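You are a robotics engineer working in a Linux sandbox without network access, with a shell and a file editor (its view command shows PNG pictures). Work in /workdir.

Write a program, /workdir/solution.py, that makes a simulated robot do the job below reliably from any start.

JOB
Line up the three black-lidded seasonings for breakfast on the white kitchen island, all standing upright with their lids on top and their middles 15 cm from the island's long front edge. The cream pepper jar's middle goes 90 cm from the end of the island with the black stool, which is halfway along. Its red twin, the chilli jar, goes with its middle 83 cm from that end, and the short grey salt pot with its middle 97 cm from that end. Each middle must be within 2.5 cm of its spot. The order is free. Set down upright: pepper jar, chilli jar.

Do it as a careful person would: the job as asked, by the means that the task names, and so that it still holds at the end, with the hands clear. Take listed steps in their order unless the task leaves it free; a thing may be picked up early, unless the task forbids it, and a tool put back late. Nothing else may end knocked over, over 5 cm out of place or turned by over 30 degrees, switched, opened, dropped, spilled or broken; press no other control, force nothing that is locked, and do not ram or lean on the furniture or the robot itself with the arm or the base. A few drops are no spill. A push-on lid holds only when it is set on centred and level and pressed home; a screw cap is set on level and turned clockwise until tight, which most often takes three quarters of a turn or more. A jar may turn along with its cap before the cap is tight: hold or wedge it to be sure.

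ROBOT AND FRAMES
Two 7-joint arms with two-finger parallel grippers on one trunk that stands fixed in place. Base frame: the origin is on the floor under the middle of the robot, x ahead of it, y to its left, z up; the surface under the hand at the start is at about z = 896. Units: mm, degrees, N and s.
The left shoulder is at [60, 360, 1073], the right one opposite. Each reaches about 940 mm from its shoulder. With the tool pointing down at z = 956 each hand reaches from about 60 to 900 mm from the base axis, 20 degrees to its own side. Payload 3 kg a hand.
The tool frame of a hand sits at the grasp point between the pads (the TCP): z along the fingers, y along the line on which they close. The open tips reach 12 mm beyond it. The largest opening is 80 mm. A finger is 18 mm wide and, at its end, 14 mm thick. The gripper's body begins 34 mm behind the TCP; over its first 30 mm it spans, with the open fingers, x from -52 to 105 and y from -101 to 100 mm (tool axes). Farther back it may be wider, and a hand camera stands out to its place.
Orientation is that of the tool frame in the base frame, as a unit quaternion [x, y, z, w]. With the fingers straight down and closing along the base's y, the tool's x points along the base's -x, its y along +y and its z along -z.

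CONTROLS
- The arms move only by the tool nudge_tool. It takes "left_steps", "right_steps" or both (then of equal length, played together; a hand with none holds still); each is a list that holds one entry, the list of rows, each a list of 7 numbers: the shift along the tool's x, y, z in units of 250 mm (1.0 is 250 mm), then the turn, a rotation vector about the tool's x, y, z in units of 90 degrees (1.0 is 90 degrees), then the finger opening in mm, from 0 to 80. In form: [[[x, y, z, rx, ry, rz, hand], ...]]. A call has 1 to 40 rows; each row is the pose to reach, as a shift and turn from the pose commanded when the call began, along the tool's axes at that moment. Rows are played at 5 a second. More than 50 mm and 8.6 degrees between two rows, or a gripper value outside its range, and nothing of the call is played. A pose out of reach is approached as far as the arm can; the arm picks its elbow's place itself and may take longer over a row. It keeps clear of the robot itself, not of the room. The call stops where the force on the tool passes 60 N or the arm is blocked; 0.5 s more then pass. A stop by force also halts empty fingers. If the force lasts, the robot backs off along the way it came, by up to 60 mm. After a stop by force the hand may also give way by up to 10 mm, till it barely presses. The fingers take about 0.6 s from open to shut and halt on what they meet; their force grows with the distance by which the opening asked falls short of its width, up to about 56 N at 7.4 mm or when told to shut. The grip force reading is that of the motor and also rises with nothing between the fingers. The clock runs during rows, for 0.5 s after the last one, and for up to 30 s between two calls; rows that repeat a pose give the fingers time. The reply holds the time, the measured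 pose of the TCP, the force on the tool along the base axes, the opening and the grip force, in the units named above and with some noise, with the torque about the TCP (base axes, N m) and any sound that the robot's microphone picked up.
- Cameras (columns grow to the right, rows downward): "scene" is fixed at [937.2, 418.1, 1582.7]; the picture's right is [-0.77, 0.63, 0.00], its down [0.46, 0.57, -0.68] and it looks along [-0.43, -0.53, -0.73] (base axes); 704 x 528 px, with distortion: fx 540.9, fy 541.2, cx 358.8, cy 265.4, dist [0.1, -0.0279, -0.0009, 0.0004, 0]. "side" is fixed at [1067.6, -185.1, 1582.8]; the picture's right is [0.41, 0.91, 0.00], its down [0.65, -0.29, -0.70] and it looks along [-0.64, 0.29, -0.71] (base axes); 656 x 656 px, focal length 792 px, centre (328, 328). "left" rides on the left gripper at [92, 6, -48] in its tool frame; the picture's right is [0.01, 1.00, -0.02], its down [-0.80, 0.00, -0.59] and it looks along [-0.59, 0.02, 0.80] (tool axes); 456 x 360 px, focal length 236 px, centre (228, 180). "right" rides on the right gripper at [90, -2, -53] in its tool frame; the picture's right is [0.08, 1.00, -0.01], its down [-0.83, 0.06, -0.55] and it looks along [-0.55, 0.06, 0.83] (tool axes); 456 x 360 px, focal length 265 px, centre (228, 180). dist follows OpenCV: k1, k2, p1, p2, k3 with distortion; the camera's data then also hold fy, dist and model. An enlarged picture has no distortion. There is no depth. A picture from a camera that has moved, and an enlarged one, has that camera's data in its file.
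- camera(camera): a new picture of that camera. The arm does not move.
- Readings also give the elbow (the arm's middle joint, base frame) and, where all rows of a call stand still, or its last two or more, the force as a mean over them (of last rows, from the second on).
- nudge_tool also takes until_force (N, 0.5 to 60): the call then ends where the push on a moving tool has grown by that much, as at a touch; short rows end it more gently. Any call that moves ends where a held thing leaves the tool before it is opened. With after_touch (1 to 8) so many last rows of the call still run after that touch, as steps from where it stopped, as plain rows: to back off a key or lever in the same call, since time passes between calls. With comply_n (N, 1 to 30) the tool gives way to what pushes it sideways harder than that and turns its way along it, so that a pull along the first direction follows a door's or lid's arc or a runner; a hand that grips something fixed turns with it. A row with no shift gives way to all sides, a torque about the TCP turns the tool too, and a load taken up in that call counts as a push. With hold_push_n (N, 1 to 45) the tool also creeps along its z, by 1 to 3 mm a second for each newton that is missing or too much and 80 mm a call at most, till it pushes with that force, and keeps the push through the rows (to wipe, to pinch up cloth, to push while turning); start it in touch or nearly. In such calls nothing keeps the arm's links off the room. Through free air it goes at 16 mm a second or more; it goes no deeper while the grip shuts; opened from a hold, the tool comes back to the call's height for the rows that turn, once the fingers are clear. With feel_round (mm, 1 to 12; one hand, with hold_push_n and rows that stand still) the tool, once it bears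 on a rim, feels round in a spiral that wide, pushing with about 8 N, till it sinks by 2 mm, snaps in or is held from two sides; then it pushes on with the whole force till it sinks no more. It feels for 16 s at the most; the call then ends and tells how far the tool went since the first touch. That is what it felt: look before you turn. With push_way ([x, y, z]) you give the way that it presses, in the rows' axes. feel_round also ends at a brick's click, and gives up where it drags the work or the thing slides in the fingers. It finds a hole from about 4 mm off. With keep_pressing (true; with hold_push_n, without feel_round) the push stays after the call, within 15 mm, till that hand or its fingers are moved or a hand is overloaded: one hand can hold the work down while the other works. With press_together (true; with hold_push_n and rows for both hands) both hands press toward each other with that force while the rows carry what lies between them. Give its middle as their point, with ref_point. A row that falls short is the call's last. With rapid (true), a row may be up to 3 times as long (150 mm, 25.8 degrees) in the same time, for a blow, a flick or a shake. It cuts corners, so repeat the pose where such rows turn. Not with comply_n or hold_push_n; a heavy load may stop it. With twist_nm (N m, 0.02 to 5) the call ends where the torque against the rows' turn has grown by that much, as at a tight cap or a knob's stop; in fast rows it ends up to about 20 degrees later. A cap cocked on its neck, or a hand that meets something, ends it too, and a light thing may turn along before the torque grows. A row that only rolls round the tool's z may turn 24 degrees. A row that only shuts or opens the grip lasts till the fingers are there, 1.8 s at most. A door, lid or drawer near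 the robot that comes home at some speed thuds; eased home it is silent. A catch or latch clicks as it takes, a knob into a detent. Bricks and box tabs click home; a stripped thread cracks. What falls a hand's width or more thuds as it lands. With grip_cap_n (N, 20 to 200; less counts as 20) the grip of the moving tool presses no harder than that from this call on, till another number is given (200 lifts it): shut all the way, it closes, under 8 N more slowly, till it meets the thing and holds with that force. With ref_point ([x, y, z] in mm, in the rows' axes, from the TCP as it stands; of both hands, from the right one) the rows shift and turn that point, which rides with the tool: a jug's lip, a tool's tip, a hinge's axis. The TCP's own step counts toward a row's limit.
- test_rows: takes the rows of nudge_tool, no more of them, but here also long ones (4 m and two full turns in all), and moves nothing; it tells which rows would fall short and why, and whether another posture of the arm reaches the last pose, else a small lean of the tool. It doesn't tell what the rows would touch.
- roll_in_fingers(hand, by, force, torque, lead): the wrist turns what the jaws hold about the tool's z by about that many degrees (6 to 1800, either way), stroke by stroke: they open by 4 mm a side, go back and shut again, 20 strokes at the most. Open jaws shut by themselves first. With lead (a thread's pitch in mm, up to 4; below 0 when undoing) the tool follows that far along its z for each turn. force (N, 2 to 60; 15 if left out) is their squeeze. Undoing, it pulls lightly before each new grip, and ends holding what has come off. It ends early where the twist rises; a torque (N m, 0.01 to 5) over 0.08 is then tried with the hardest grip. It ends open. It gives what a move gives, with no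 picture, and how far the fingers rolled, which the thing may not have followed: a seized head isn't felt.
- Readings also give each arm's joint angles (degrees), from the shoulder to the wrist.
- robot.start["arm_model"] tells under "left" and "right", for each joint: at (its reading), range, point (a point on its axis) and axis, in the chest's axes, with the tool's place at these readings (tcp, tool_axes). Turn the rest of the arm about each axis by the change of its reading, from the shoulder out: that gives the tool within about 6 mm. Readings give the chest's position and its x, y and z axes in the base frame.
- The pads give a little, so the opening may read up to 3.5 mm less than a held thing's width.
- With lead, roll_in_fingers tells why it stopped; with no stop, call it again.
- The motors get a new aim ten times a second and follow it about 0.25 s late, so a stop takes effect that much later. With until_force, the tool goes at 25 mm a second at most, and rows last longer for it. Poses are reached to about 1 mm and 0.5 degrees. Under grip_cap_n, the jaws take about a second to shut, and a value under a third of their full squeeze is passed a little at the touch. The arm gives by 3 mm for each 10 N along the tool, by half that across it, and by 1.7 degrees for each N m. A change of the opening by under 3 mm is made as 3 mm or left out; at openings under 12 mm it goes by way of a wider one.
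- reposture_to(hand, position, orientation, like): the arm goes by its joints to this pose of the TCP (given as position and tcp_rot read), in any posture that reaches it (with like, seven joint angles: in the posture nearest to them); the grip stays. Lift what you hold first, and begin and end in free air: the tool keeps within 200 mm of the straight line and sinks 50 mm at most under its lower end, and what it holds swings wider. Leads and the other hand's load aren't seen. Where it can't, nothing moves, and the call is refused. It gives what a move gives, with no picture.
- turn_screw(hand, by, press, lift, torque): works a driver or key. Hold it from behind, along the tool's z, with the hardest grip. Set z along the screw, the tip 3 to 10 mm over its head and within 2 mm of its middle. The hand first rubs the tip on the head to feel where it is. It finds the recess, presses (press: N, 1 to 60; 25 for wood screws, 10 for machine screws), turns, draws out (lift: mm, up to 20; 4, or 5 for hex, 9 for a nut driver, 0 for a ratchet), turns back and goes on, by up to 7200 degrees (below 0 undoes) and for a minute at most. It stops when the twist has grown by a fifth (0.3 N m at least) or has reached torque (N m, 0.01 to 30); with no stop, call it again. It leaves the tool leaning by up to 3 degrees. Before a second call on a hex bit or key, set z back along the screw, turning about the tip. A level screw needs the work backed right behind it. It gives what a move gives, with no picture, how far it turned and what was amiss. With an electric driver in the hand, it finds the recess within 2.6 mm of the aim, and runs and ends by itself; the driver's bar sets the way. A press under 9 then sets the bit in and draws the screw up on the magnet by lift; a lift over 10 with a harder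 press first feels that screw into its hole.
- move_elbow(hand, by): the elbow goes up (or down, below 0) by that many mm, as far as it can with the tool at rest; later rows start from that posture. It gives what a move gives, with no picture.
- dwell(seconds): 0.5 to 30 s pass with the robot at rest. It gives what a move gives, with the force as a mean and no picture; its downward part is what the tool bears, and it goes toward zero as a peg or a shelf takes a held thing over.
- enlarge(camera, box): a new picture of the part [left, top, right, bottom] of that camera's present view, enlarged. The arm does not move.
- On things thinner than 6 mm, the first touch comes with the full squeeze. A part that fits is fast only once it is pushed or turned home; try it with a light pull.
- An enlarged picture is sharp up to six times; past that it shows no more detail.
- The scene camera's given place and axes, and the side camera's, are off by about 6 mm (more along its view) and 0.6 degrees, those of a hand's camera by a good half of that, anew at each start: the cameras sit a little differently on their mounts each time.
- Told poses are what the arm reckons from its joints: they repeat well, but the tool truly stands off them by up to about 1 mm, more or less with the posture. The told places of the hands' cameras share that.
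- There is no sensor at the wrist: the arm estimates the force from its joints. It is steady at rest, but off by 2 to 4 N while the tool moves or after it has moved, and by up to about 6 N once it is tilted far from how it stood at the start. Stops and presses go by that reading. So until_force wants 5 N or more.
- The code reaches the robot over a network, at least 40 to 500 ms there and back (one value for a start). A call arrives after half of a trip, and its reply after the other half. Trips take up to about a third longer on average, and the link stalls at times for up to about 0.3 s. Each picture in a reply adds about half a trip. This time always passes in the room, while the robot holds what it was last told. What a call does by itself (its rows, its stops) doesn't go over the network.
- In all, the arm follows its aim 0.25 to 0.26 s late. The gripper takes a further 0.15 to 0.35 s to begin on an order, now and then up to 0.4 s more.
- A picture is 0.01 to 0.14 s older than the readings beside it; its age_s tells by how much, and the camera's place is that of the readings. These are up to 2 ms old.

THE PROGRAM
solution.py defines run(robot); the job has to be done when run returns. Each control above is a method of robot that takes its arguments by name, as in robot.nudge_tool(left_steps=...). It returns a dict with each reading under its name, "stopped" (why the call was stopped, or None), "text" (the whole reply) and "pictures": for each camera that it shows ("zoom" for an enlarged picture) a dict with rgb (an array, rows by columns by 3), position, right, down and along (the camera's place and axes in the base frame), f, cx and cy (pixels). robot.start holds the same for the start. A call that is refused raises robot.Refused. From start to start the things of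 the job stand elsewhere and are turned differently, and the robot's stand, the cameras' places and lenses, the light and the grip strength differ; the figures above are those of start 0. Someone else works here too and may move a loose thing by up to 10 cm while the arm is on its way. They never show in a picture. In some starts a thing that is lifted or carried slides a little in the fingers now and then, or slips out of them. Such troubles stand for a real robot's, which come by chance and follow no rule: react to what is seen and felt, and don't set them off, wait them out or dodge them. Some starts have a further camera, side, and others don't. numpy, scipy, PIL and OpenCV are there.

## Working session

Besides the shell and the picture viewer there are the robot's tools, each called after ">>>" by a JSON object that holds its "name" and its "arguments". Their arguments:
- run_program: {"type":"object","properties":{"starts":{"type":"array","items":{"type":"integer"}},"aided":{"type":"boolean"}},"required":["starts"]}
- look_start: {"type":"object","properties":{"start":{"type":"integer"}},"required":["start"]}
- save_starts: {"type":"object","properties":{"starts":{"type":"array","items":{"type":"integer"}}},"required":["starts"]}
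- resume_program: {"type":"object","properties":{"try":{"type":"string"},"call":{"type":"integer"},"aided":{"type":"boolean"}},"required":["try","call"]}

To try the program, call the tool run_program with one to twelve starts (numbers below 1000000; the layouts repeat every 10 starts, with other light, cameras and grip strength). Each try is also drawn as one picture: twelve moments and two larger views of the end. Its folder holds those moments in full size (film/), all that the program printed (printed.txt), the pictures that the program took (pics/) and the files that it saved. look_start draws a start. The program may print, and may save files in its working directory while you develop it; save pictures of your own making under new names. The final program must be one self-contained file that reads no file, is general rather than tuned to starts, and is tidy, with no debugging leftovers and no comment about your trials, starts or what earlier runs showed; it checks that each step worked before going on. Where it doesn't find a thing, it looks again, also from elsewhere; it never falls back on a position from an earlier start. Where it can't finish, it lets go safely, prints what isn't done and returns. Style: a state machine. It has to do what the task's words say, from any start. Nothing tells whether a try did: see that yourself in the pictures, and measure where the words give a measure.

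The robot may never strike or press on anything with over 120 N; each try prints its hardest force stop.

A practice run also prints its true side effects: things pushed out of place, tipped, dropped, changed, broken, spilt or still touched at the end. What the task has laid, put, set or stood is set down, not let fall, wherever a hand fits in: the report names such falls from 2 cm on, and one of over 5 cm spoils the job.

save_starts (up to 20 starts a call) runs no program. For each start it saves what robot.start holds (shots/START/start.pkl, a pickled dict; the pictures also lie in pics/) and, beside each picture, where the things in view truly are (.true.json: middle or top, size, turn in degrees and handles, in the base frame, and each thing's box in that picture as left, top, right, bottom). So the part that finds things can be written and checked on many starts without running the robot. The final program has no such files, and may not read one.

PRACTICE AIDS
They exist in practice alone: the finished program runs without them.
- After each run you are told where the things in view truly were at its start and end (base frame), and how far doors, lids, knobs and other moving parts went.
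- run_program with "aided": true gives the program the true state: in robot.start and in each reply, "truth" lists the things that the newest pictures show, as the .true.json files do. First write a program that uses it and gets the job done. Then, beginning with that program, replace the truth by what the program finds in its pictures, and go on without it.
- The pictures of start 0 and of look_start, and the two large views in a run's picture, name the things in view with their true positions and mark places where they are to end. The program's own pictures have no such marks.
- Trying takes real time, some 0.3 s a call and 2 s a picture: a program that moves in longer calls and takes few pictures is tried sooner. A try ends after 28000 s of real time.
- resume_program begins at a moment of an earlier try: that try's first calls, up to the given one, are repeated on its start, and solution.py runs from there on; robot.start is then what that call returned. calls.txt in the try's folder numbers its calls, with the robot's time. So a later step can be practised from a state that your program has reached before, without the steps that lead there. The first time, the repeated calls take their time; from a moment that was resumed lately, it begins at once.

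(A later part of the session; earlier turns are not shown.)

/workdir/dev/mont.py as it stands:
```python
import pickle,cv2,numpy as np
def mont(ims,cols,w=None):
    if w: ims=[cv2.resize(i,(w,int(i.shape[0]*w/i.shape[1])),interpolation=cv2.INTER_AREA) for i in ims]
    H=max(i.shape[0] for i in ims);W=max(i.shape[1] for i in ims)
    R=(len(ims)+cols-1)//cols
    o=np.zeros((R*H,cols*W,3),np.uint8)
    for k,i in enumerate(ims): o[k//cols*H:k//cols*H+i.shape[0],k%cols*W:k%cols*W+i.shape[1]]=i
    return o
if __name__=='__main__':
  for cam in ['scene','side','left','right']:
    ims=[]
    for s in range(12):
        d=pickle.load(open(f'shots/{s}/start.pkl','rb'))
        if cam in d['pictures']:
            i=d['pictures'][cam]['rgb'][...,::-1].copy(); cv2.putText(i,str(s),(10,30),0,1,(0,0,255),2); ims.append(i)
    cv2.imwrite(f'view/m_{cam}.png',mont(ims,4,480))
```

View /workdir/view/a.png

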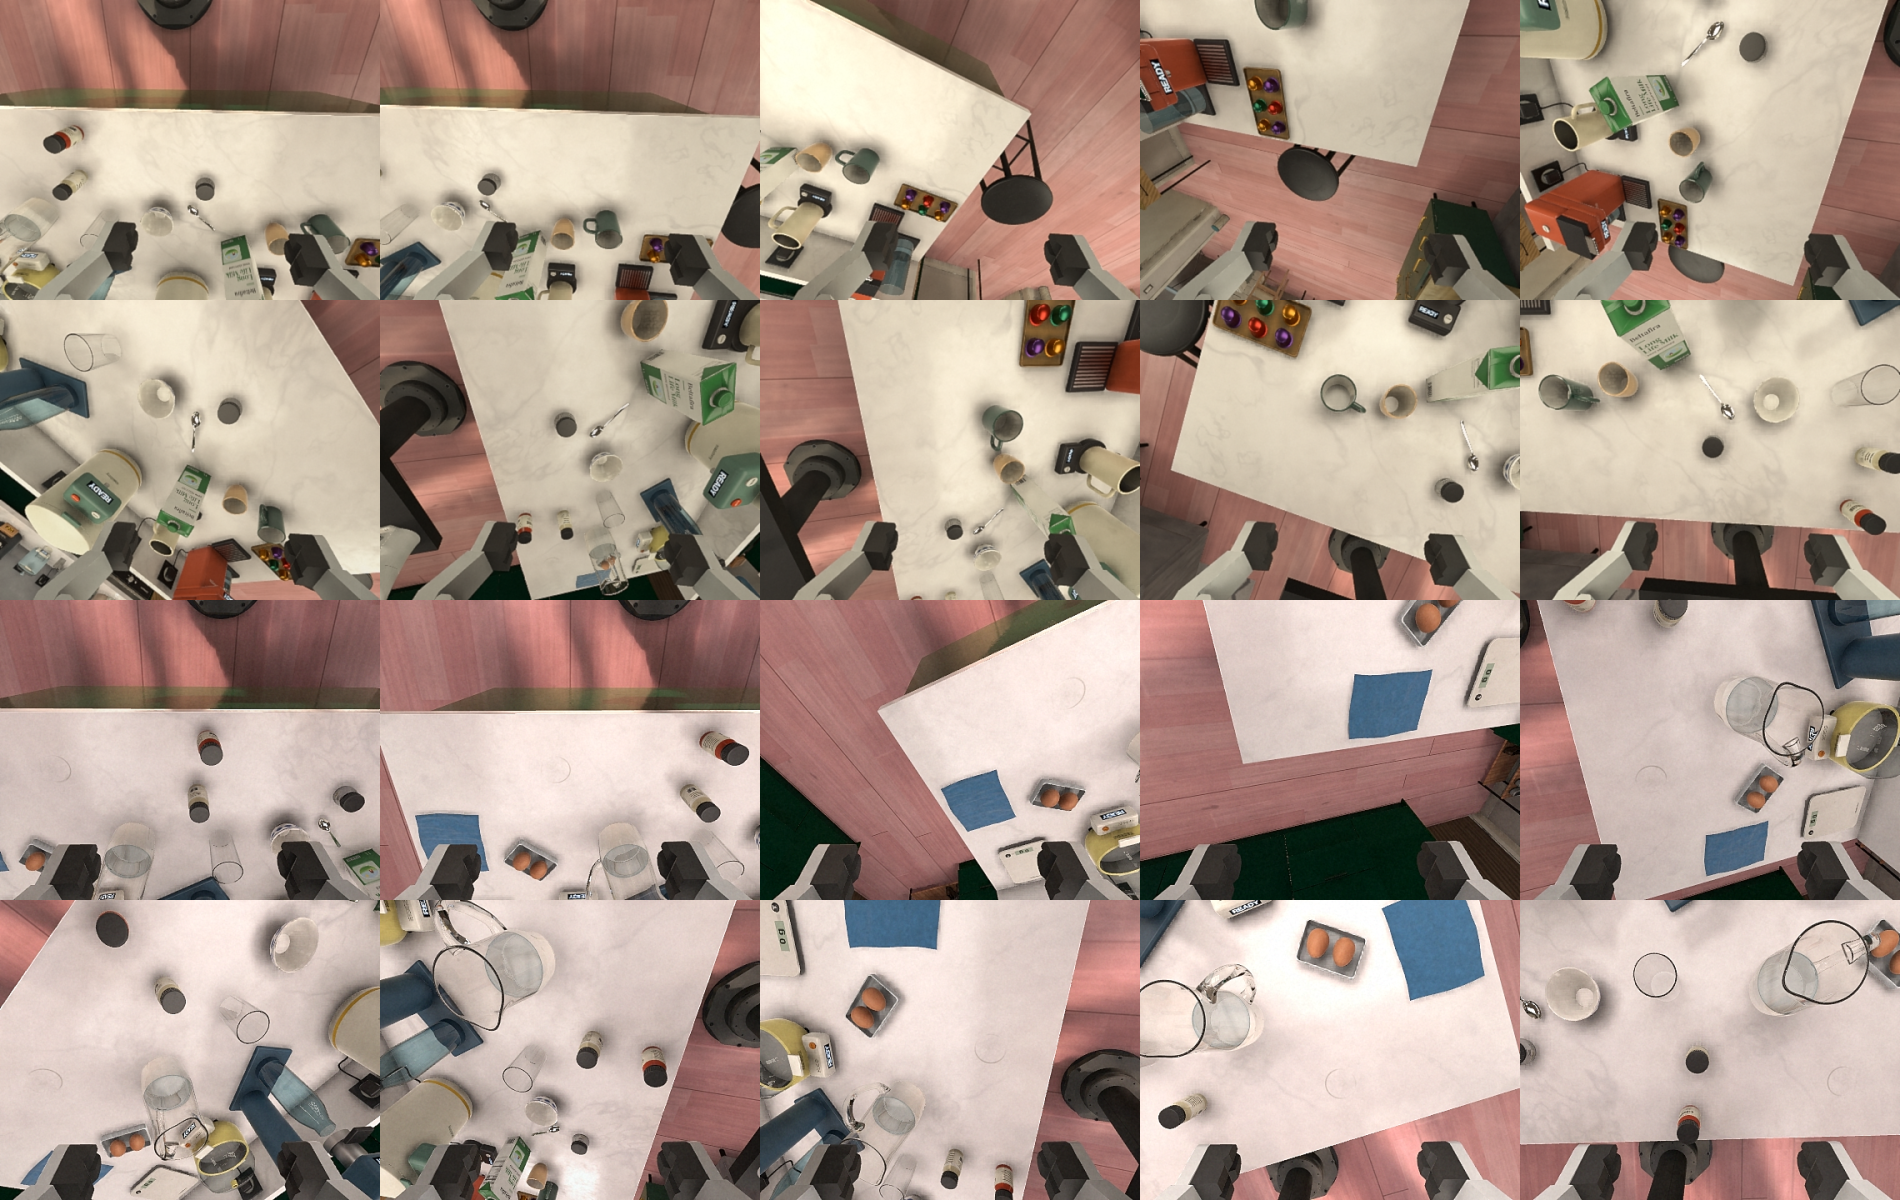

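View /workdir/view/b.png

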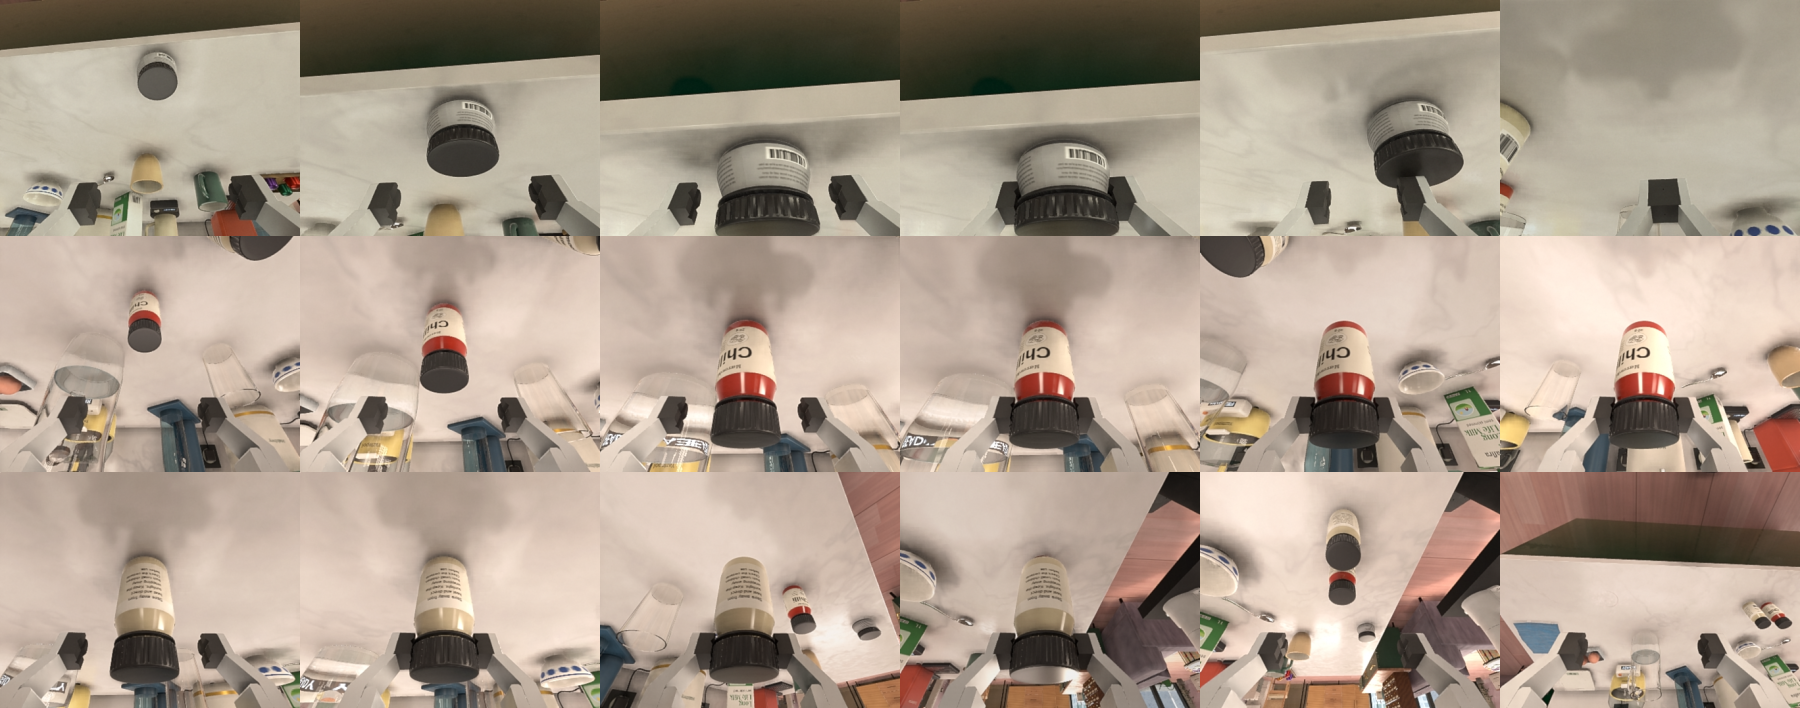

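>>> {"name": "run_program", "arguments": {"starts": [2,3,5,8,12,13,15,18], "aided": true}}

```text
start 2: the program ran to its end; ended at 42 s after 30 calls; force stops 0; side effects: none; picture: runs/006_start2/film.png
truly, at the start (base frame, mm): white pepper jar middle [652.0, -132.0, 944.0], turned -150.0 degrees; island front top [654.0, 55.0, 899.0], turned -178.0 degrees; chilli jar middle [763.0, -490.0, 944.0], turned -87.0 degrees; salt pot middle [575.0, 131.0, 919.0], turned -20.0 degrees; mug middle [625.0, -292.0, 945.0], turned -144.0 degrees; rock sugar pouch middle [610.0, 356.0, 994.0], turned -116.0 degrees; used capsule bowl middle [878.0, 93.0, 925.0], turned -178.0 degrees; teaspoon middle [860.0, 312.0, 906.0], turned -173.0 degrees; water jug middle [919.0, -266.0, 1004.0], turned -88.0 degrees; drinking glass middle [882.0, -47.0, 954.0], turned -178.0 degrees
truly, at the end (base frame, mm): white pepper jar middle [652.0, -132.0, 944.0], turned -150.0 degrees; island front top [654.0, 55.0, 899.0], turned -178.0 degrees; chilli jar middle [763.0, -490.0, 944.0], turned -87.0 degrees; salt pot middle [575.0, 131.0, 919.0], turned -20.0 degrees; water jug middle [919.0, -266.0, 1004.0], turned -88.0 degrees; lid middle [988.0, 386.0, 1100.0], turned -88.0 degrees; sealing collar middle [1142.0, -99.0, 1187.0], slid to 0.0 (shut 0.0, open 34.0); drinking glass middle [882.0, -47.0, 954.0], turned -178.0 degrees; mug middle [625.0, -292.0, 945.0], turned -144.0 degrees; used capsule bowl middle [878.0, 93.0, 925.0], turned -178.0 degrees; rock sugar pouch middle [610.0, 356.0, 994.0], turned -116.0 degrees; teaspoon middle [860.0, 312.0, 906.0], turned -173.0 degrees; long life milk carton middle [988.0, 386.0, 1000.0],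 turned -88.0 degrees; tea cup middle [857.0, 415.0, 934.0], turned -178.0 degrees
truly, parts that move: pour key slides from 0 (shut) to 2 (open) mm: -0 at the start, -0 to -0 on the way, -0 at the end; boil key slides from 0 (shut) to 2 (open) mm: -0 at the start, -0 to -0 on the way, -0 at the end; sealing collar slides from 0 (shut) to 34 (open) mm: 0 at the start, 0 to 0 on the way, 0 at the end

start 3: the program ran to its end; ended at 32 s after 30 calls; force stops 0; side effects: none; picture: runs/006_start3/film.png
truly, at the start (base frame, mm): white pepper jar middle [759.0, -107.0, 940.0], turned -98.0 degrees; island front top [705.0, 29.0, 893.0], turned -176.0 degrees; chilli jar middle [853.0, -307.0, 940.0], turned 172.0 degrees; salt pot middle [827.0, -10.0, 913.0], turned -152.0 degrees; seaweed box middle [678.0, 285.0, 978.0], turned 61.0 degrees; barley tea box middle [822.0, -439.0, 973.0], turned -108.0 degrees
truly, at the end (base frame, mm): white pepper jar middle [759.0, -107.0, 940.0], turned -98.0 degrees; island front top [705.0, 29.0, 893.0], turned -176.0 degrees; chilli jar middle [853.0, -307.0, 940.0], turned 172.0 degrees; salt pot middle [827.0, -10.0, 913.0], turned -152.0 degrees; seaweed box middle [678.0, 285.0, 978.0], turned 61.0 degrees; water jug middle [1002.0, -243.0, 998.0], turned -32.0 degrees; used capsule bowl middle [918.0, 141.0, 919.0], turned 164.0 degrees; drinking glass middle [937.0, -65.0, 948.0], turned -176.0 degrees; barley tea box middle [822.0, -439.0, 973.0], turned -108.0 degrees; teaspoon middle [953.0, 272.0, 901.0], turned -153.0 degrees; tea cup middle [873.0, 392.0, 928.0], turned 176.0 degrees
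truly, parts that move: pour key slides from 0 (shut) to 2 (open) mm: -0 at the start, -0 to -0 on the way, -0 at the end

start 5: the program ran to its end; ended at 31 s after 30 calls; force stops 0; side effects: none; picture: runs/006_start5/film.png
truly, at the start (base frame, mm): white pepper jar middle [833.0, -262.0, 941.0], turned -149.0 degrees; island front top [709.0, 117.0, 896.0], turned -174.0 degrees; chilli jar middle [677.0, -241.0, 941.0], turned -91.0 degrees; salt pot middle [574.0, 437.0, 916.0], turned -88.0 degrees; dryer sheets box middle [755.0, -464.0, 966.0], turned -170.0 degrees; tea cup middle [815.0, 520.0, 931.0], turned -174.0 degrees; water jug middle [939.0, -161.0, 1001.0], turned -79.0 degrees
truly, at the end (base frame, mm): white pepper jar middle [833.0, -262.0, 941.0], turned -149.0 degrees; island front top [709.0, 117.0, 896.0], turned -174.0 degrees; chilli jar middle [677.0, -241.0, 941.0], turned -91.0 degrees; salt pot middle [574.0, 437.0, 916.0], turned -88.0 degrees; water jug middle [939.0, -161.0, 1001.0], turned -79.0 degrees; used capsule bowl middle [918.0, 231.0, 922.0], turned 170.0 degrees; drinking glass middle [945.0, 31.0, 951.0], turned -174.0 degrees; dryer sheets box middle [755.0, -464.0, 966.0], turned -170.0 degrees
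truly, parts that move: boil key slides from 0 (shut) to 2 (open) mm: -0 at the start, -0 to -0 on the way, -0 at the end; pour key slides from 0 (shut) to 2 (open) mm: -0 at the start, -0 to -0 on the way, -0 at the end

start 8: the program ran to its end; ended at 45 s after 30 calls; force stops 0; side effects: none; picture: runs/006_start8/film.png
truly, at the start (base frame, mm): white pepper jar middle [748.0, -387.0, 950.0], turned -164.0 degrees; island front top [725.0, 34.0, 906.0], turned -177.0 degrees; chilli jar middle [838.0, -328.0, 950.0], turned 170.0 degrees; salt pot middle [785.0, 332.0, 926.0], turned -94.0 degrees; green tea pouch middle [890.0, -471.0, 981.0], turned -121.0 degrees
truly, at the end (base frame, mm): white pepper jar middle [748.0, -387.0, 950.0], turned -164.0 degrees; island front top [725.0, 34.0, 906.0], turned -177.0 degrees; chilli jar middle [838.0, -328.0, 950.0], turned 170.0 degrees; salt pot middle [785.0, 332.0, 926.0], turned -94.0 degrees; boil key middle [1125.0, 216.0, 1158.0], slid to -0.0 (shut 0.0, open 2.0); pour key middle [1129.0, 156.0, 1158.0], slid to -0.0 (shut 0.0, open 2.0); lid middle [1052.0, 373.0, 1107.0], turned -87.0 degrees; water jug middle [1028.0, -278.0, 1011.0], turned -47.0 degrees; drinking glass middle [955.0, -63.0, 961.0], turned -177.0 degrees; used capsule bowl middle [972.0, 140.0, 931.0], turned 163.0 degrees; teaspoon middle [920.0, 345.0, 912.0], turned 137.0 degrees; sealing collar middle [1206.0, -136.0, 1194.0], slid to 0.0 (shut 0.0, open 34.0)
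truly, parts that move: boil key slides from 0 (shut) to 2 (open) mm: -0 at the start, -0 to -0 on the way, -0 at the end; pour key slides from 0 (shut) to 2 (open) mm: -0 at the start, -0 to -0 on the way, -0 at the end; sealing collar slides from 0 (shut) to 34 (open) mm: 0 at the start, 0 to 0 on the way, 0 at the end

start 12: the program ran to its end; ended at 29 s after 30 calls; force stops 0; side effects: none; picture: runs/006_start12/film.png
truly, at the start (base frame, mm): white pepper jar middle [652.0, -132.0, 944.0], turned -150.0 degrees; island front top [654.0, 55.0, 899.0], turned -178.0 degrees; chilli jar middle [763.0, -490.0, 944.0], turned -87.0 degrees; salt pot middle [575.0, 130.0, 919.0], turned -20.0 degrees; rock sugar pouch middle [611.0, 356.0, 994.0], turned -116.0 degrees; mug middle [624.0, -292.0, 945.0], turned -144.0 degrees; teaspoon middle [861.0, 312.0, 906.0], turned -173.0 degrees; used capsule bowl middle [878.0, 92.0, 925.0], turned -178.0 degrees; water jug middle [919.0, -267.0, 1004.0], turned -88.0 degrees; tea cup middle [857.0, 415.0, 934.0], turned -178.0 degrees; drinking glass middle [882.0, -48.0, 954.0], turned -178.0 degrees
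truly, at the end (base frame, mm): white pepper jar middle [652.0, -132.0, 944.0], turned -150.0 degrees; island front top [654.0, 55.0, 899.0], turned -178.0 degrees; chilli jar middle [763.0, -490.0, 944.0], turned -87.0 degrees; salt pot middle [575.0, 130.0, 919.0], turned -20.0 degrees; water jug middle [919.0, -267.0, 1004.0], turned -88.0 degrees; drinking glass middle [882.0, -48.0, 954.0], turned -178.0 degrees; used capsule bowl middle [878.0, 92.0, 925.0], turned -178.0 degrees; mug middle [624.0, -292.0, 945.0], turned -144.0 degrees; rock sugar pouch middle [611.0, 356.0, 994.0], turned -116.0 degrees; teaspoon middle [861.0, 312.0, 906.0], turned -173.0 degrees; long life milk carton middle [988.0, 386.0, 1000.0], turned -88.0 degrees; tea cup middle [857.0, 415.0, 934.0], turned -178.0 degrees
truly, parts that move: pour key slides from 0 (shut) to 2 (open) mm: -0 at the start, -0 to -0 on the way, -0 at the end; boil key slides from 0 (shut) to 2 (open) mm: -0 at the start, -0 to -0 on the way, -0 at the end

start 13: the program ran to its end; ended at 36 s after 30 calls; force stops 0; side effects: none; picture: runs/006_start13/film.png
truly, at the start (base frame, mm): white pepper jar middle [759.0, -107.0, 940.0], turned -98.0 degrees; island front top [705.0, 30.0, 893.0], turned -176.0 degrees; chilli jar middle [854.0, -307.0, 940.0], turned 172.0 degrees; salt pot middle [827.0, -10.0, 913.0], turned -152.0 degrees; seaweed box middle [678.0, 285.0, 978.0], turned 61.0 degrees; barley tea box middle [822.0, -439.0, 973.0], turned -108.0 degrees; tea cup middle [872.0, 392.0, 928.0], turned 176.0 degrees; used capsule bowl middle [918.0, 141.0, 919.0], turned 164.0 degrees; water jug middle [1002.0, -243.0, 998.0], turned -31.0 degrees
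truly, at the end (base frame, mm): white pepper jar middle [759.0, -107.0, 940.0], turned -98.0 degrees; island front top [705.0, 30.0, 893.0], turned -176.0 degrees; chilli jar middle [854.0, -307.0, 940.0], turned 172.0 degrees; salt pot middle [827.0, -10.0, 913.0], turned -152.0 degrees; seaweed box middle [678.0, 285.0, 978.0], turned 61.0 degrees; boil key middle [1103.0, 217.0, 1145.0], slid to -0.0 (shut 0.0, open 2.0); pour key middle [1107.0, 157.0, 1145.0], slid to -0.0 (shut 0.0, open 2.0); lid middle [1021.0, 389.0, 1094.0], turned -124.0 degrees; water jug middle [1002.0, -243.0, 998.0], turned -31.0 degrees; used capsule bowl middle [918.0, 141.0, 919.0], turned 164.0 degrees; drinking glass middle [937.0, -65.0, 948.0], turned -176.0 degrees; barley tea box middle [822.0, -439.0, 973.0], turned -108.0 degrees; teaspoon middle [953.0, 273.0, 901.0], turned -153.0 degrees; tea cup middle [872.0, 392.0, 928.0], turned 176.0 degrees
truly, parts that move: boil key slides from 0 (shut) to 2 (open) mm: -0 at the start, -0 to -0 on the way, -0 at the end; pour key slides from 0 (shut) to 2 (open) mm: -0 at the start, -0 to -0 on the way, -0 at the end; capsule lid turns from 0 (shut) to 105 (open) degrees: -0 at the start, -0 to -0 on the way, -0 at the end

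start 15: the program ran to its end; ended at 34 s after 30 calls; force stops 0; side effects: none; picture: runs/006_start15/film.png
truly, at the start (base frame, mm): white pepper jar middle [833.0, -262.0, 941.0], turned -149.0 degrees; island front top [709.0, 117.0, 896.0], turned -174.0 degrees; chilli jar middle [677.0, -241.0, 941.0], turned -91.0 degrees; salt pot middle [574.0, 437.0, 916.0], turned -88.0 degrees; dryer sheets box middle [755.0, -464.0, 966.0], turned -170.0 degrees; water jug middle [939.0, -161.0, 1001.0], turned -79.0 degrees
truly, at the end (base frame, mm): white pepper jar middle [833.0, -262.0, 941.0], turned -149.0 degrees; island front top [709.0, 117.0, 896.0], turned -174.0 degrees; chilli jar middle [677.0, -241.0, 941.0], turned -91.0 degrees; salt pot middle [574.0, 437.0, 916.0], turned -88.0 degrees; water jug middle [939.0, -161.0, 1001.0], turned -79.0 degrees; pour key middle [1107.0, 258.0, 1149.0], slid to -0.0 (shut 0.0, open 2.0); boil key middle [1101.0, 318.0, 1149.0], slid to -0.0 (shut 0.0, open 2.0); used capsule bowl middle [918.0, 231.0, 922.0], turned 170.0 degrees; drinking glass middle [945.0, 31.0, 951.0], turned -174.0 degrees; dryer sheets box middle [755.0, -464.0, 966.0], turned -170.0 degrees
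truly, parts that move: boil key slides from 0 (shut) to 2 (open) mm: -0 at the start, -0 to -0 on the way, -0 at the end; pour key slides from 0 (shut) to 2 (open) mm: -0 at the start, -0 to -0 on the way, -0 at the end

start 18: the program ran to its end; ended at 35 s after 30 calls; force stops 0; side effects: none; picture: runs/006_start18/film.png
truly, at the start (base frame, mm): white pepper jar middle [748.0, -387.0, 950.0], turned -164.0 degrees; island front top [725.0, 34.0, 906.0], turned -177.0 degrees; chilli jar middle [838.0, -328.0, 950.0], turned 170.0 degrees; salt pot middle [785.0, 332.0, 926.0], turned -94.0 degrees; green tea pouch middle [890.0, -471.0, 981.0], turned -121.0 degrees
truly, at the end (base frame, mm): white pepper jar middle [748.0, -387.0, 950.0], turned -164.0 degrees; island front top [725.0, 34.0, 906.0], turned -177.0 degrees; chilli jar middle [838.0, -328.0, 950.0], turned 170.0 degrees; salt pot middle [785.0, 332.0, 926.0], turned -94.0 degrees; boil key middle [1125.0, 216.0, 1158.0], slid to -0.0 (shut 0.0, open 2.0); pour key middle [1129.0, 157.0, 1158.0], slid to -0.0 (shut 0.0, open 2.0); water jug middle [1028.0, -278.0, 1011.0], turned -47.0 degrees; drinking glass middle [955.0, -63.0, 961.0], turned -177.0 degrees; used capsule bowl middle [972.0, 140.0, 931.0], turned 163.0 degrees; sealing collar middle [1206.0, -136.0, 1194.0], slid to 0.0 (shut 0.0, open 34.0)
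truly, parts that move: boil key slides from 0 (shut) to 2 (open) mm: -0 at the start, -0 to -0 on the way, -0 at the end; pour key slides from 0 (shut) to 2 (open) mm: -0 at the start, -0 to -0 on the way, -0 at the end; sealing collar slides from 0 (shut) to 34 (open) mm: 0 at the start, 0 to 0 on the way, 0 at the end
```

```bash
cd /workdir; for s in 2 3 5 8 12 13 15 18; do cp runs/006_start$s/log.pkl data/$s.pkl; done; df -h . | tail -1
cat > dev/cal.py <<'E'
import pickle,sys,time,glob,cv2,numpy as np
from itertools import combinations
from scipy.optimize import least_squares
from scipy.spatial.transform import Rotation as Rot
def unit(v): return v/np.linalg.norm(v,axis=-1,keepdims=True)
for s in [0,1,4,6,7,9,2,3,5,8,12,13,15,18]:
    L=pickle.load(open(f'data/{s}.pkl','rb'))[:20]
    t0=time.time()
    sift=cv2.SIFT_create(500,contrastThreshold=0.02)
    F=[]
    for l in L:
        p=l['pic']; k,d=sift.detectAndCompute(cv2.cvtColor(p['rgb'],cv2.COLOR_RGB2GRAY),None)
        uv=np.array([x.pt for x in k])-0.25
        ray=np.c_[(uv+0.5-[p['cx'],p['cy']])/p['f'],np.ones(len(uv))]
        F.append((ray,np.sqrt(d/d.sum(1,keepdims=True))))
    P=np.array([l['pic']['position'] for l in L]); A=np.array([[l['pic'][k] for k in('right','down','along')] for l in L]); H=np.array([l['cam']=='right' for l in L])*1
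    I=[];J=[];RA=[];RB=[]
    for i,j in combinations(range(len(L)),2):
        if np.linalg.norm(P[i]-P[j])<60: continue
        S=F[i][1]@F[j][1].T; b=S.argmax(1); top=np.sqrt(np.maximum(2-2*np.sort(S,1)[:,-2:],0))
        ok=(top[:,1]<0.8*top[:,0])&(S.argmax(0)[b]==np.arange(len(b)))
        I+=[i]*ok.sum();J+=[j]*ok.sum();RA.append(F[i][0][ok]);RB.append(F[j][0][b[ok]])
    I=np.array(I);J=np.array(J);RA=np.vstack(RA);RB=np.vstack(RB)
    def geo(x):
        x=x.reshape(2,7); pos=P+np.einsum('ni,nij->nj',x[H,:3],A); ax=Rot.from_rotvec(x[H,3:6],degrees=True).as_matrix()@A
        k=np.c_[np.ones((len(H),2)),1+x[H,6]/100]
        a=unit(np.einsum('ni,nij->nj',RA*k[I],ax[I]));b=unit(np.einsum('ni,nij->nj',RB*k[J],ax[J]))
        d=pos[J]-pos[I]; n=np.cross(a,b); nn=(n*n).sum(1)
        ta=(np.cross(d,b)*n).sum(1)/nn; tb=(np.cross(d,a)*n).sum(1)/nn
        return (d*n).sum(1)/np.sqrt(nn)/np.hypot(ta,tb)*250,ta,tb,pos[I]+a*ta[:,None],np.sqrt(nn)
    r,ta,tb,X,sn=geo(np.zeros(14)); ok=(abs(r)<8)&(ta>200)&(tb>200)&(sn>.1)
    I,J,RA,RB=I[ok],J[ok],RA[ok],RB[ok]
    for fs in (0.001,1):
        sig=np.tile([3,3,5,.4,.4,.4,fs],2); x=np.zeros(14)
        for sc in (2,0.4):
            o=least_squares(lambda x:np.r_[geo(x)[0]/sc,x/sig*.7],x,loss='cauchy',x_scale=sig); x=o.x
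        r,ta,tb,X,sn=geo(x); sd=np.sqrt(np.diag(np.linalg.inv(o.jac.T@o.jac+np.diag(1/sig**2))))
        z=X[abs(r)<.6,2]-L[0]['truth']['island front']['top'][2]; z=z[abs(z)<5]
        print(s,len(r),(abs(r)<.6).sum(),'med %.2f->%.2f'%(np.median(abs(geo(x*0)[0])),np.median(abs(r))),' '.join('%.1f'%v for v in x),'| sd',np.round(sd[:3],1),'z',len(z),np.round(np.median(z),1),round(time.time()-t0,1))
E
python3 dev/cal.py
```

```text
/dev/vda        252G  2.1G   80G   3% /
0 702 319 med 1.29->0.73 1.1 -0.2 1.7 0.2 -0.2 -0.8 0.0 0.7 -1.5 -0.4 0.3 -0.1 -0.2 0.0 | sd [0.5 0.9 1.1] z 42 0.6 1.0
0 702 325 med 1.29->0.71 1.5 -0.5 -3.4 0.3 -0.1 -0.8 1.0 1.2 -2.6 -7.4 0.4 -0.0 -0.2 1.1 | sd [0.5 0.8 1.8] z 43 0.7 1.1
1 848 413 med 1.22->0.64 -5.2 -3.1 -5.6 -0.1 -0.5 0.5 0.0 3.8 -3.5 4.9 -0.0 0.2 -0.1 0.0 | sd [0.4 0.9 1.1] z 53 2.7 0.9
1 848 417 med 1.22->0.62 -5.3 -3.3 -6.3 -0.1 -0.5 0.5 0.2 3.8 -4.5 -0.9 0.1 0.2 -0.1 1.1 | sd [0.4 0.9 1.6] z 58 1.9 0.9
4 760 406 med 1.07->0.50 0.8 0.5 2.9 0.2 0.1 0.2 0.0 -2.2 -4.7 6.8 -0.3 0.1 -0.1 -0.0 | sd [0.4 0.7 1. ] z 36 2.1 0.8
4 760 411 med 1.07->0.47 1.0 0.8 -0.9 0.3 0.1 0.2 0.8 -1.9 -5.3 8.7 -0.3 0.2 -0.1 -0.3 | sd [0.4 0.7 1.5] z 40 2.2 0.9
6 712 329 med 0.83->0.69 -2.0 -0.0 -1.3 0.0 -0.3 -0.2 0.0 0.4 -2.3 -0.4 0.2 0.1 -0.1 0.0 | sd [0.5 0.8 1.2] z 19 2.5 0.8
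6 712 327 med 0.83->0.70 -2.0 -0.0 -2.9 0.0 -0.3 -0.2 0.3 0.4 -2.6 -2.2 0.2 0.1 -0.1 0.4 | sd [0.4 0.8 1.7] z 20 2.5 0.8
7 748 438 med 1.23->0.39 1.8 -1.0 -3.6 0.2 -0.2 -0.1 -0.0 4.6 8.2 -1.5 -0.4 0.3 0.3 0.0 | sd [0.3 0.5 0.8] z 21 2.0 0.9
7 748 438 med 1.23->0.39 1.8 -1.0 -3.4 0.2 -0.2 -0.1 -0.1 5.0 8.2 -3.1 -0.3 0.3 0.3 0.3 | sd [0.3 0.5 1. ] z 22 2.1 0.9
9 874 411 med 1.36->0.68 3.5 -0.1 -4.2 -0.2 -0.1 0.4 0.0 0.2 2.1 -6.2 -0.1 0.2 0.4 0.0 | sd [0.4 0.8 1.1] z 34 1.6 1.0
9 874 420 med 1.36->0.69 3.4 -0.6 -5.9 -0.1 -0.1 0.5 0.4 -1.2 1.4 -11.3 -0.0 0.1 0.4 0.9 | sd [0.4 0.9 1.7] z 37 1.4 1.2
2 716 350 med 1.27->0.65 -3.0 -5.6 -1.5 -0.0 -0.2 0.0 -0.0 1.6 -3.9 2.3 0.1 -0.1 0.1 -0.0 | sd [0.5 1.2 1.2] z 53 0.7 0.9
2 716 350 med 1.27->0.65 -3.0 -5.7 -0.0 -0.0 -0.2 0.0 -0.3 1.6 -3.9 2.4 0.1 -0.1 0.1 -0.0 | sd [0.5 1.2 2.2] z 53 0.7 1.0
3 827 479 med 1.69->0.38 2.0 1.3 1.2 -0.2 -0.3 0.0 0.0 1.3 2.2 -0.2 -0.2 -0.0 0.2 -0.0 | sd [0.2 0.5 0.8] z 15 1.7 0.8
3 827 485 med 1.69->0.39 2.0 1.4 0.4 -0.2 -0.3 0.0 0.2 1.3 2.0 1.5 -0.2 -0.0 0.2 -0.2 | sd [0.2 0.5 1.2] z 16 2.0 0.9
5 618 331 med 0.86->0.51 2.3 -2.6 7.0 -0.4 0.0 -0.0 0.0 -0.0 0.5 5.0 -0.1 -0.1 0.2 0.0 | sd [0.6 1.2 1.4] z 50 0.6 0.7
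5 618 334 med 0.86->0.51 2.3 -2.7 6.4 -0.4 0.0 -0.0 0.1 -0.0 0.5 4.3 -0.1 -0.1 0.2 0.2 | sd [0.6 1.3 2.3] z 49 0.3 0.7
8 873 427 med 1.41->0.64 -0.8 4.6 7.2 -0.0 0.1 0.2 0.0 -0.3 4.2 -4.4 0.0 0.2 0.0 0.0 | sd [0.4 0.9 1.1] z 45 1.5 1.0
8 873 428 med 1.41->0.64 -0.6 4.4 4.8 0.0 0.2 0.2 0.5 -0.1 3.5 -7.2 0.1 0.2 0.0 0.6 | sd [0.4 0.9 1.8] z 45 1.5 1.1
12 729 352 med 1.37->0.63 1.3 -0.0 8.1 0.1 -0.3 -0.0 0.0 3.2 1.6 1.8 -0.2 0.4 0.2 0.0 | sd [0.5 0.9 1.1] z 39 0.6 1.2
12 729 353 med 1.37->0.64 1.3 -0.3 5.5 0.2 -0.4 0.0 0.6 3.1 1.6 0.9 -0.2 0.4 0.2 0.2 | sd [0.5 1.  1.7] z 38 0.2 1.3
13 1090 558 med 1.49->0.56 2.6 0.3 -1.6 -0.1 -0.2 0.2 0.0 1.6 -0.1 3.6 0.3 -0.4 0.2 0.0 | sd [0.3 0.6 0.8] z 37 0.9 1.1
13 1090 561 med 1.49->0.56 2.6 0.5 -3.1 -0.0 -0.2 0.2 0.3 1.6 -0.1 2.3 0.3 -0.4 0.2 0.3 | sd [0.3 0.6 1.2] z 40 1.7 1.2
15 743 376 med 1.13->0.58 -2.3 2.0 -0.6 -0.1 0.1 0.2 0.0 -3.8 -0.3 8.1 0.2 -0.2 0.1 -0.0 | sd [0.5 0.9 1.2] z 35 0.3 0.8
15 743 380 med 1.13->0.56 -2.6 1.7 -3.0 -0.1 0.1 0.2 0.5 -3.8 -0.5 9.7 0.2 -0.2 0.1 -0.2 | sd [0.5 1.  1.9] z 32 0.6 0.9
18 630 311 med 1.42->0.62 0.3 2.2 4.0 0.2 0.2 -0.1 -0.0 1.4 0.7 8.4 0.4 -0.1 0.0 0.0 | sd [0.6 1.  1.3] z 31 2.7 1.0
18 630 310 med 1.42->0.62 0.3 2.3 4.9 0.2 0.2 -0.1 -0.0 1.1 0.4 2.8 0.4 -0.1 0.0 1.0 | sd [0.5 1.  2. ] z 33 2.6 1.0
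```

```bash
cd /workdir; mkdir -p src; cat > src/00_head.py <<'E'
"""Line up the chilli jar, the pepper jar and the salt pot along the kitchen island's front edge.

The hand cameras measure the island, find the stool and the seasonings, and map what else stands
there. A state machine (class Job) then moves one seasoning at a time and checks every step.
Lengths are in mm and angles in degrees, in the base frame unless another frame is named.
"""
from dataclasses import dataclass, replace
from enum import Enum, auto
from itertools import combinations, permutations, product

import cv2
import numpy as np
from scipy import ndimage
from scipy.optimize import least_squares
from scipy.spatial.transform import Rotation

# The job.
FROM_FRONT_EDGE = 150.0
FROM_STOOL_END = {"salt pot": 970.0, "chilli jar": 830.0, "pepper jar": 900.0}
TOLERANCE = 25.0
WELL_PLACED = 12.0

SIDES = {"left": 1, "right": -1}
UP = np.array([0.0, 0.0, 1.0])
WIDE_OPEN = 80.0


def unit(vectors):
    return vectors / np.maximum(np.linalg.norm(vectors, axis=-1, keepdims=True), 1e-9)


def heading(angle):
    """The level unit vector at this angle from the base's x axis."""
    return np.array([np.cos(np.radians(angle)), np.sin(np.radians(angle)), 0.0])


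def bearing(vector):
    return np.degrees(np.arctan2(vector[..., 1], vector[..., 0]))


def ring(centre, axis, radius, count):
    """Points on a circle round an axis."""
    first = unit(np.cross(axis, [1.0, 0.0, 0.0] if abs(axis[2]) > 0.7 else UP))
    turn = np.linspace(0, 2 * np.pi, count, endpoint=False)[:, None]
    return centre + radius * (np.cos(turn) * first + np.sin(turn) * np.cross(axis, first))


def disc(radius):
    return cv2.getStructuringElement(cv2.MORPH_ELLIPSE, (2 * radius + 1, 2 * radius + 1))


E
cat > src/10_view.py <<'E'
# ------------------------------------------------------------------------------------ pictures

class View:
    """A hand camera's picture, with its colours scaled so that the island's top is (1, 1, 1)."""

    def __init__(self, side, picture, tcp, tool_axes, opening):
        self.side = side
        self.rgb = np.ascontiguousarray(picture["rgb"], np.uint8)
        self.focal = picture["f"]
        self.centre = np.array([picture["cx"], picture["cy"]]) - 0.5
        self.told_position = np.array(picture["position"], float)
        self.told_axes = np.array([picture[name] for name in ("right", "down", "along")], float)
        self.position, self.axes = self.told_position, self.told_axes
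        self.visible = ~self._finger_mask(tcp, tool_axes, opening)
        self.colour = self._white_balanced()
        self.value = self.colour.max(axis=2)
        self.tint = 1 - self.colour.min(axis=2) / np.maximum(self.value, 1e-3)

    def _finger_mask(self, tcp, tool_axes, opening):
        mask = np.zeros(self.rgb.shape[:2], np.uint8)
        for sign in (-1, 1):
            tip = product((-15, 15), (-6, 20), (18,))
            root = product((-18, 18), (-6, 34), (-36,))
            corners = (np.array([*tip, *root]) + [0, opening / 2, 0]) * [1, sign, 1]
            mask |= self.silhouette(tcp + corners @ tool_axes.T)
        return mask > 0

    def _white_balanced(self):
        smooth = cv2.GaussianBlur(self.rgb.astype(np.float32), (0, 0), 0.7)
        pixels = smooth[self.visible][::5]
        whiteness = pixels.min(axis=1)
        white = np.median(pixels[whiteness >= 0.85 * np.percentile(whiteness, 92)], axis=0)
        return smooth / np.maximum(white, 1)

    def corrected(self, mount):
        """Position and axes, given the mount's error: a shift and a turn in the camera's axes."""
        turn = Rotation.from_rotvec(mount[3:], degrees=True).as_matrix()
        return self.told_position + mount[:3] @ self.told_axes, turn @ self.told_axes

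    def correct(self, mount):
        self.position, self.axes = self.corrected(mount)

    def project(self, points):
        """The pixels of points, and their depths."""
        local = (points - self.position) @ self.axes.T
        depth = np.maximum(local[..., 2], 1.0)
        return local[..., :2] * (self.focal / depth[..., None]) + self.centre, depth

    def local_rays(self, pixels):
        return unit(np.c_[(pixels - self.centre) / self.focal, np.ones(len(pixels))])

    def rays(self, pixels):
        return self.local_rays(pixels) @ self.axes

    def silhouette(self, points):
        """The mask of the points' convex hull."""
        pixels = np.clip(self.project(points)[0], -5000, 5000).round().astype(np.int32)
        mask = np.zeros(self.rgb.shape[:2], np.uint8)
        return cv2.fillConvexPoly(mask, cv2.convexHull(pixels), 1)

    def at_pixels(self, image, pixels):
        """An image's values at pixels, and which of these the view shows."""
        height, width = self.visible.shape
        column, row = np.rint(pixels[..., 0]), np.rint(pixels[..., 1])
        inside = (column >= 0) & (column < width) & (row >= 0) & (row < height)
        index = (row * inside).astype(int), (column * inside).astype(int)
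        return image[index], inside & self.visible[index]

    def at_points(self, image, points):
        return self.at_pixels(image, self.project(points)[0])


def meet_level(origins, rays, z):
    """Where downward rays meet the level plane at height z."""
    return origins + rays * ((z - origins[..., 2]) / np.minimum(rays[..., 2], -1e-3))[..., None]


def match_features(views):
    """Features that two views share: both views' indices, and the rays in each camera's axes."""
    sift = cv2.SIFT_create(500, contrastThreshold=0.02, enable_precise_upscale=True)
    found = {}
    for index, view in enumerate(views):
        grey = cv2.cvtColor(view.rgb, cv2.COLOR_RGB2GRAY)
        keys, codes = sift.detectAndCompute(grey, view.visible.astype(np.uint8))
        if len(keys) > 2:
            found[index] = view.local_rays(np.array([key.pt for key in keys])), unit(np.sqrt(codes))
    rows = [np.zeros((0, 8))]
    for (i, (rays_i, codes_i)), (j, (rays_j, codes_j)) in combinations(found.items(), 2):
        likeness = codes_i @ codes_j.T
        partner = likeness.argmax(axis=1)
        second, best = (1 - np.sort(likeness, axis=1)[:, -2:]).T
        sure = (best < 0.64 * second) & (likeness.argmax(axis=0)[partner] == np.arange(len(partner)))
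        rows.append(np.c_[np.tile([i, j], (sure.sum(), 1)), rays_i[sure], rays_j[partner[sure]]])
    rows = np.vstack(rows)
    return rows[:, :2].astype(int), rows[:, 2:].reshape(-1, 2, 3)


def calibrate_mounts(views):
    """The error of each hand camera's mount: the one that makes the rays to shared features meet."""
    pairs, local_rays = match_features(views)
    spread = np.tile([3.0, 3.0, 5.0, 0.4, 0.4, 0.4], len(SIDES))

    def by_side(errors):
        return dict(zip(SIDES, errors.reshape(len(SIDES), 6)))

    def misses(errors):
        """By how many pixels the rays of each pair miss each other, and which pairs make sense."""
        cameras = [view.corrected(by_side(errors)[view.side]) for view in views]
        positions, axes = (np.array(part)[pairs] for part in zip(*cameras))
        first, second = np.einsum("nki,nkij->knj", local_rays, axes)
        base, normal = positions[:, 1] - positions[:, 0], np.cross(first, second)
        sine = np.maximum(np.linalg.norm(normal, axis=1), 1e-6)
        ranges = np.array([(np.cross(base, ray) * normal).sum(axis=1) for ray in (second, first)])
        ranges /= sine ** 2
        miss = views[0].focal * (base * normal).sum(axis=1) / sine / (np.hypot(*ranges) + 1e-6)
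        return miss, (abs(miss) < 8) & (ranges > 150).all(axis=0) & (sine > 0.1)

    errors = np.zeros(len(spread))
    usable = misses(errors)[1]
    for noise in (2.0, 0.4):
        errors = least_squares(lambda e: np.r_[misses(e)[0][usable] / noise, 0.7 * e / spread],
                               errors, loss="cauchy", x_scale=spread).x
    return by_side(errors)


E
cat > src/20_island.py <<'E'
# ---------------------------------------------------------------------------------- the island

@dataclass
class Island:
    """The island's top: its height, and its front edge and ends along its own two axes."""
    z: float
    turn: float
    front: float
    ends: dict

    @property
    def inward(self):
        return heading(self.turn)

    @property
    def leftward(self):
        return heading(self.turn + 90)

    def point(self, depth, along):
        return (self.front + depth) * self.inward + along * self.leftward + self.z * UP

    def depth(self, points):
        return points @ self.inward - self.front

    def margin(self, points):
        """How far points lie inside the front edge and both ends."""
        along = points @ self.leftward
        return np.minimum(self.depth(points),
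                          np.minimum(self.ends["left"] - along, along - self.ends["right"]))


def outline_rays(view):
    """Rays to the outline of the largest white region of a view."""
    white = ((view.value > 0.62) & (view.tint < 0.16) & view.visible).astype(np.uint8)
    white = cv2.morphologyEx(white, cv2.MORPH_OPEN, disc(2))
    contours, _ = cv2.findContours(white, cv2.RETR_EXTERNAL, cv2.CHAIN_APPROX_NONE)
    if not contours:
        return np.zeros((0, 3))
    pixels = max(contours, key=cv2.contourArea)[:, 0]
    tangent = unit(np.roll(pixels, -3, axis=0) - np.roll(pixels, 3, axis=0))
    clear = cv2.erode(view.visible.astype(np.uint8), disc(4), borderValue=0) > 0
    rays = view.rays(pixels + 0.5 * tangent[:, ::-1] * [-1, 1])[clear[pixels[:, 1], pixels[:, 0]]]
    return rays[rays[:, 2] < -0.5][::2]


def densest(values, width):
    """How many values the fullest window of this width holds, and its middle."""
    if len(values) == 0:
        return 0, 0.0
    values = np.sort(values)
    counts = np.searchsorted(values, values + width) - np.arange(len(values))
    return counts.max(), values[counts.argmax()] + width / 2


def measure_island(views):
    """Fit the top's front edge and both ends to the white outlines; None if one isn't seen."""
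    outlines = [outline_rays(view) for view in views]
    rays = np.vstack(outlines)
    origins = np.repeat([view.position for view in views], [len(part) for part in outlines], axis=0)

    guesses = []
    for z in np.arange(780.0, 1020.0, 8.0):
        points = meet_level(origins[::2], rays[::2], z)
        guesses += [(*densest(points @ heading(turn), 8), z, turn) for turn in np.arange(-30, 30, 0.5)]
    _, front, z, turn = max(guesses)
    island = Island(z, turn, front, {})

    # Only a camera above the top sees the upper edge of the slab as its outline.
    above = island.depth(origins) > 0
    origins, rays = origins[above], rays[above]

    def misses(trial):
        points = meet_level(origins, rays, trial.z)
        along = points @ trial.leftward
        return np.array([trial.depth(points), *(along - trial.ends[side] for side in SIDES)])

    def unpack(numbers):
        return Island(*numbers[:3], dict(zip(SIDES, numbers[3:])))

    for band in (12.0, 6.0, 4.0):
        points = meet_level(origins, rays, island.z)
        along = points[abs(island.depth(points) - 170) < 150] @ island.leftward
        for side, sign in SIDES.items():
            island.ends[side] = densest(along[sign * along > 400], band)[1]
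        on_edge = abs(misses(island)) < band
        if on_edge.sum(axis=1).min() < 60:
            return None
        island = unpack(least_squares(lambda numbers: misses(unpack(numbers))[on_edge],
                                      [island.z, island.turn, island.front, *island.ends.values()],
                                      loss="soft_l1").x)
    return island


def black_seat_width(views, island, side):
    """The width of the largest patch at seat height beside one end that is black in every view."""
    step = 10
    depth, beyond = np.mgrid[-100:800:step, -100:450:step]
    level = island.point(depth[..., None], island.ends[side] + SIDES[side] * beyond[..., None])
    widest = 0.0
    for drop in (150, 250, 350, 450):
        points = level - drop * UP
        seen, black = np.zeros((2, *depth.shape))
        for view in views:
            value, shown = view.at_points(view.value, points)
            rays = unit(points - view.position)
            shown &= (rays[..., 2] < -0.6) & (island.margin(meet_level(view.position, rays, island.z)) < 0)
            seen += shown
            black += shown & (value < 0.45) & (value * view.at_points(view.tint, points)[0] < 0.05)
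        patch = np.pad((seen >= 2) & (black >= 0.75 * seen), 1)
        widest = max(widest, 2 * step * ndimage.distance_transform_edt(patch).max())
    return widest


def find_stool_end(views, island):
    """The end of the island at which the black stool stands; None if the views don't tell."""
    (narrow, _), (wide, side) = sorted((black_seat_width(views, island, side), side) for side in SIDES)
    return side if wide > 100 and wide > 1.5 * narrow else None


E
cat > dev/load.py <<'E'
import pickle,glob,sys,time,os,numpy as np,cv2
sys.path.insert(0,'/workdir/dev')
from mont import mont
src=''.join(open(f).read() for f in sorted(glob.glob('/workdir/src/*.py')))
open('/workdir/dev/sol.py','w').write(src)
from sol import *
import sol
ALL=sorted(int(os.path.basename(f)[:-4]) for f in glob.glob('/workdir/data/*.pkl'))
def mk(l):
    r=l['read'];c=l['cam']
    v=View(c,l['pic'],np.array(r[c+'_position']),Rotation.from_quat(r[c+'_tcp_rot']).as_matrix(),r[c+'_gripper_width']); v.tag=l['tag']; v.truth=l.get('truth'); return v
def load(s,n=20,recal=False):
    L=pickle.load(open(f'/workdir/data/{s}.pkl','rb')); V=[mk(l) for l in L[:n]]
    f=f'/workdir/data/{s}.cal'
    if recal or not os.path.exists(f):
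        m=calibrate_mounts(V[:20])
        for v in V: v.correct(m[v.side])
        pickle.dump((m,measure_island(V[:20]).__dict__),open(f,'wb'))
    m,isl=pickle.load(open(f,'rb'))
    for v in V: v.correct(m[v.side])
    return V,Island(**isl),L[19]['truth']
E
cat > dev/t1.py <<'E'
from load import *
for s in ALL:
    t0=time.time(); V,I,T=load(s,recal=True); t1=time.time()
    c=I.point(125,I.ends['left']-900)
    print(s,'err',np.round(c-T['island front']['top'],1),'len %.1f'%(I.ends['left']-I.ends['right']),'turn %.1f'%I.turn,T['island front']['yaw'],[round(black_seat_width(V,I,x)) for x in SIDES],round(t1-t0,1),round(time.time()-t1,1))
E
cd dev; python3 t1.py
```

```text
0 err [-0.1  0.7 -1.4] len 1800.8 turn 1.6 -178.0 [247, 0] 1.9 0.1
1 err [-0.2 -2.   0.4] len 1800.4 turn 0.4 -180.0 [242, 0] 1.7 0.1
2 err [ 0.4  1.  -1.9] len 1800.7 turn 1.9 -178.0 [180, 0] 1.7 0.1
3 err [-0.7  0.4 -0.5] len 1801.6 turn 3.9 -176.0 [242, 0] 1.6 0.1
4 err [-0.9 -2.2  0.1] len 1799.7 turn 1.1 -179.0 [233, 0] 1.6 0.1
5 err [2.2 0.4 1.3] len 1800.5 turn 5.9 -174.0 [171, 20] 1.5 0.1
6 err [0.6 2.  1. ] len 1801.0 turn 0.4 -180.0 [253, 0] 1.7 0.1
7 err [-1.5  1.1  0.3] len 1806.3 turn -7.0 173.0 [244, 0] 1.6 0.1
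8 err [-1.1  2.8 -0. ] len 1799.8 turn 3.4 -177.0 [165, 0] 1.7 0.1
9 err [ 0.3 -0.3  2.9] len 1800.0 turn -0.3 180.0 [240, 0] 1.7 0.1
12 err [ 0.6 -1.5 -0.6] len 1799.1 turn 1.9 -178.0 [184, 0] 1.8 0.1
13 err [ 0.2 -1.4 -0.4] len 1800.7 turn 3.8 -176.0 [198, 0] 1.8 0.1
15 err [ 0.7  3.8 -2.7] len 1802.3 turn 5.9 -174.0 [215, 0] 1.6 0.1
18 err [-1.2  1.7  3.3] len 1800.2 turn 3.1 -177.0 [215, 0] 1.6 0.1
```

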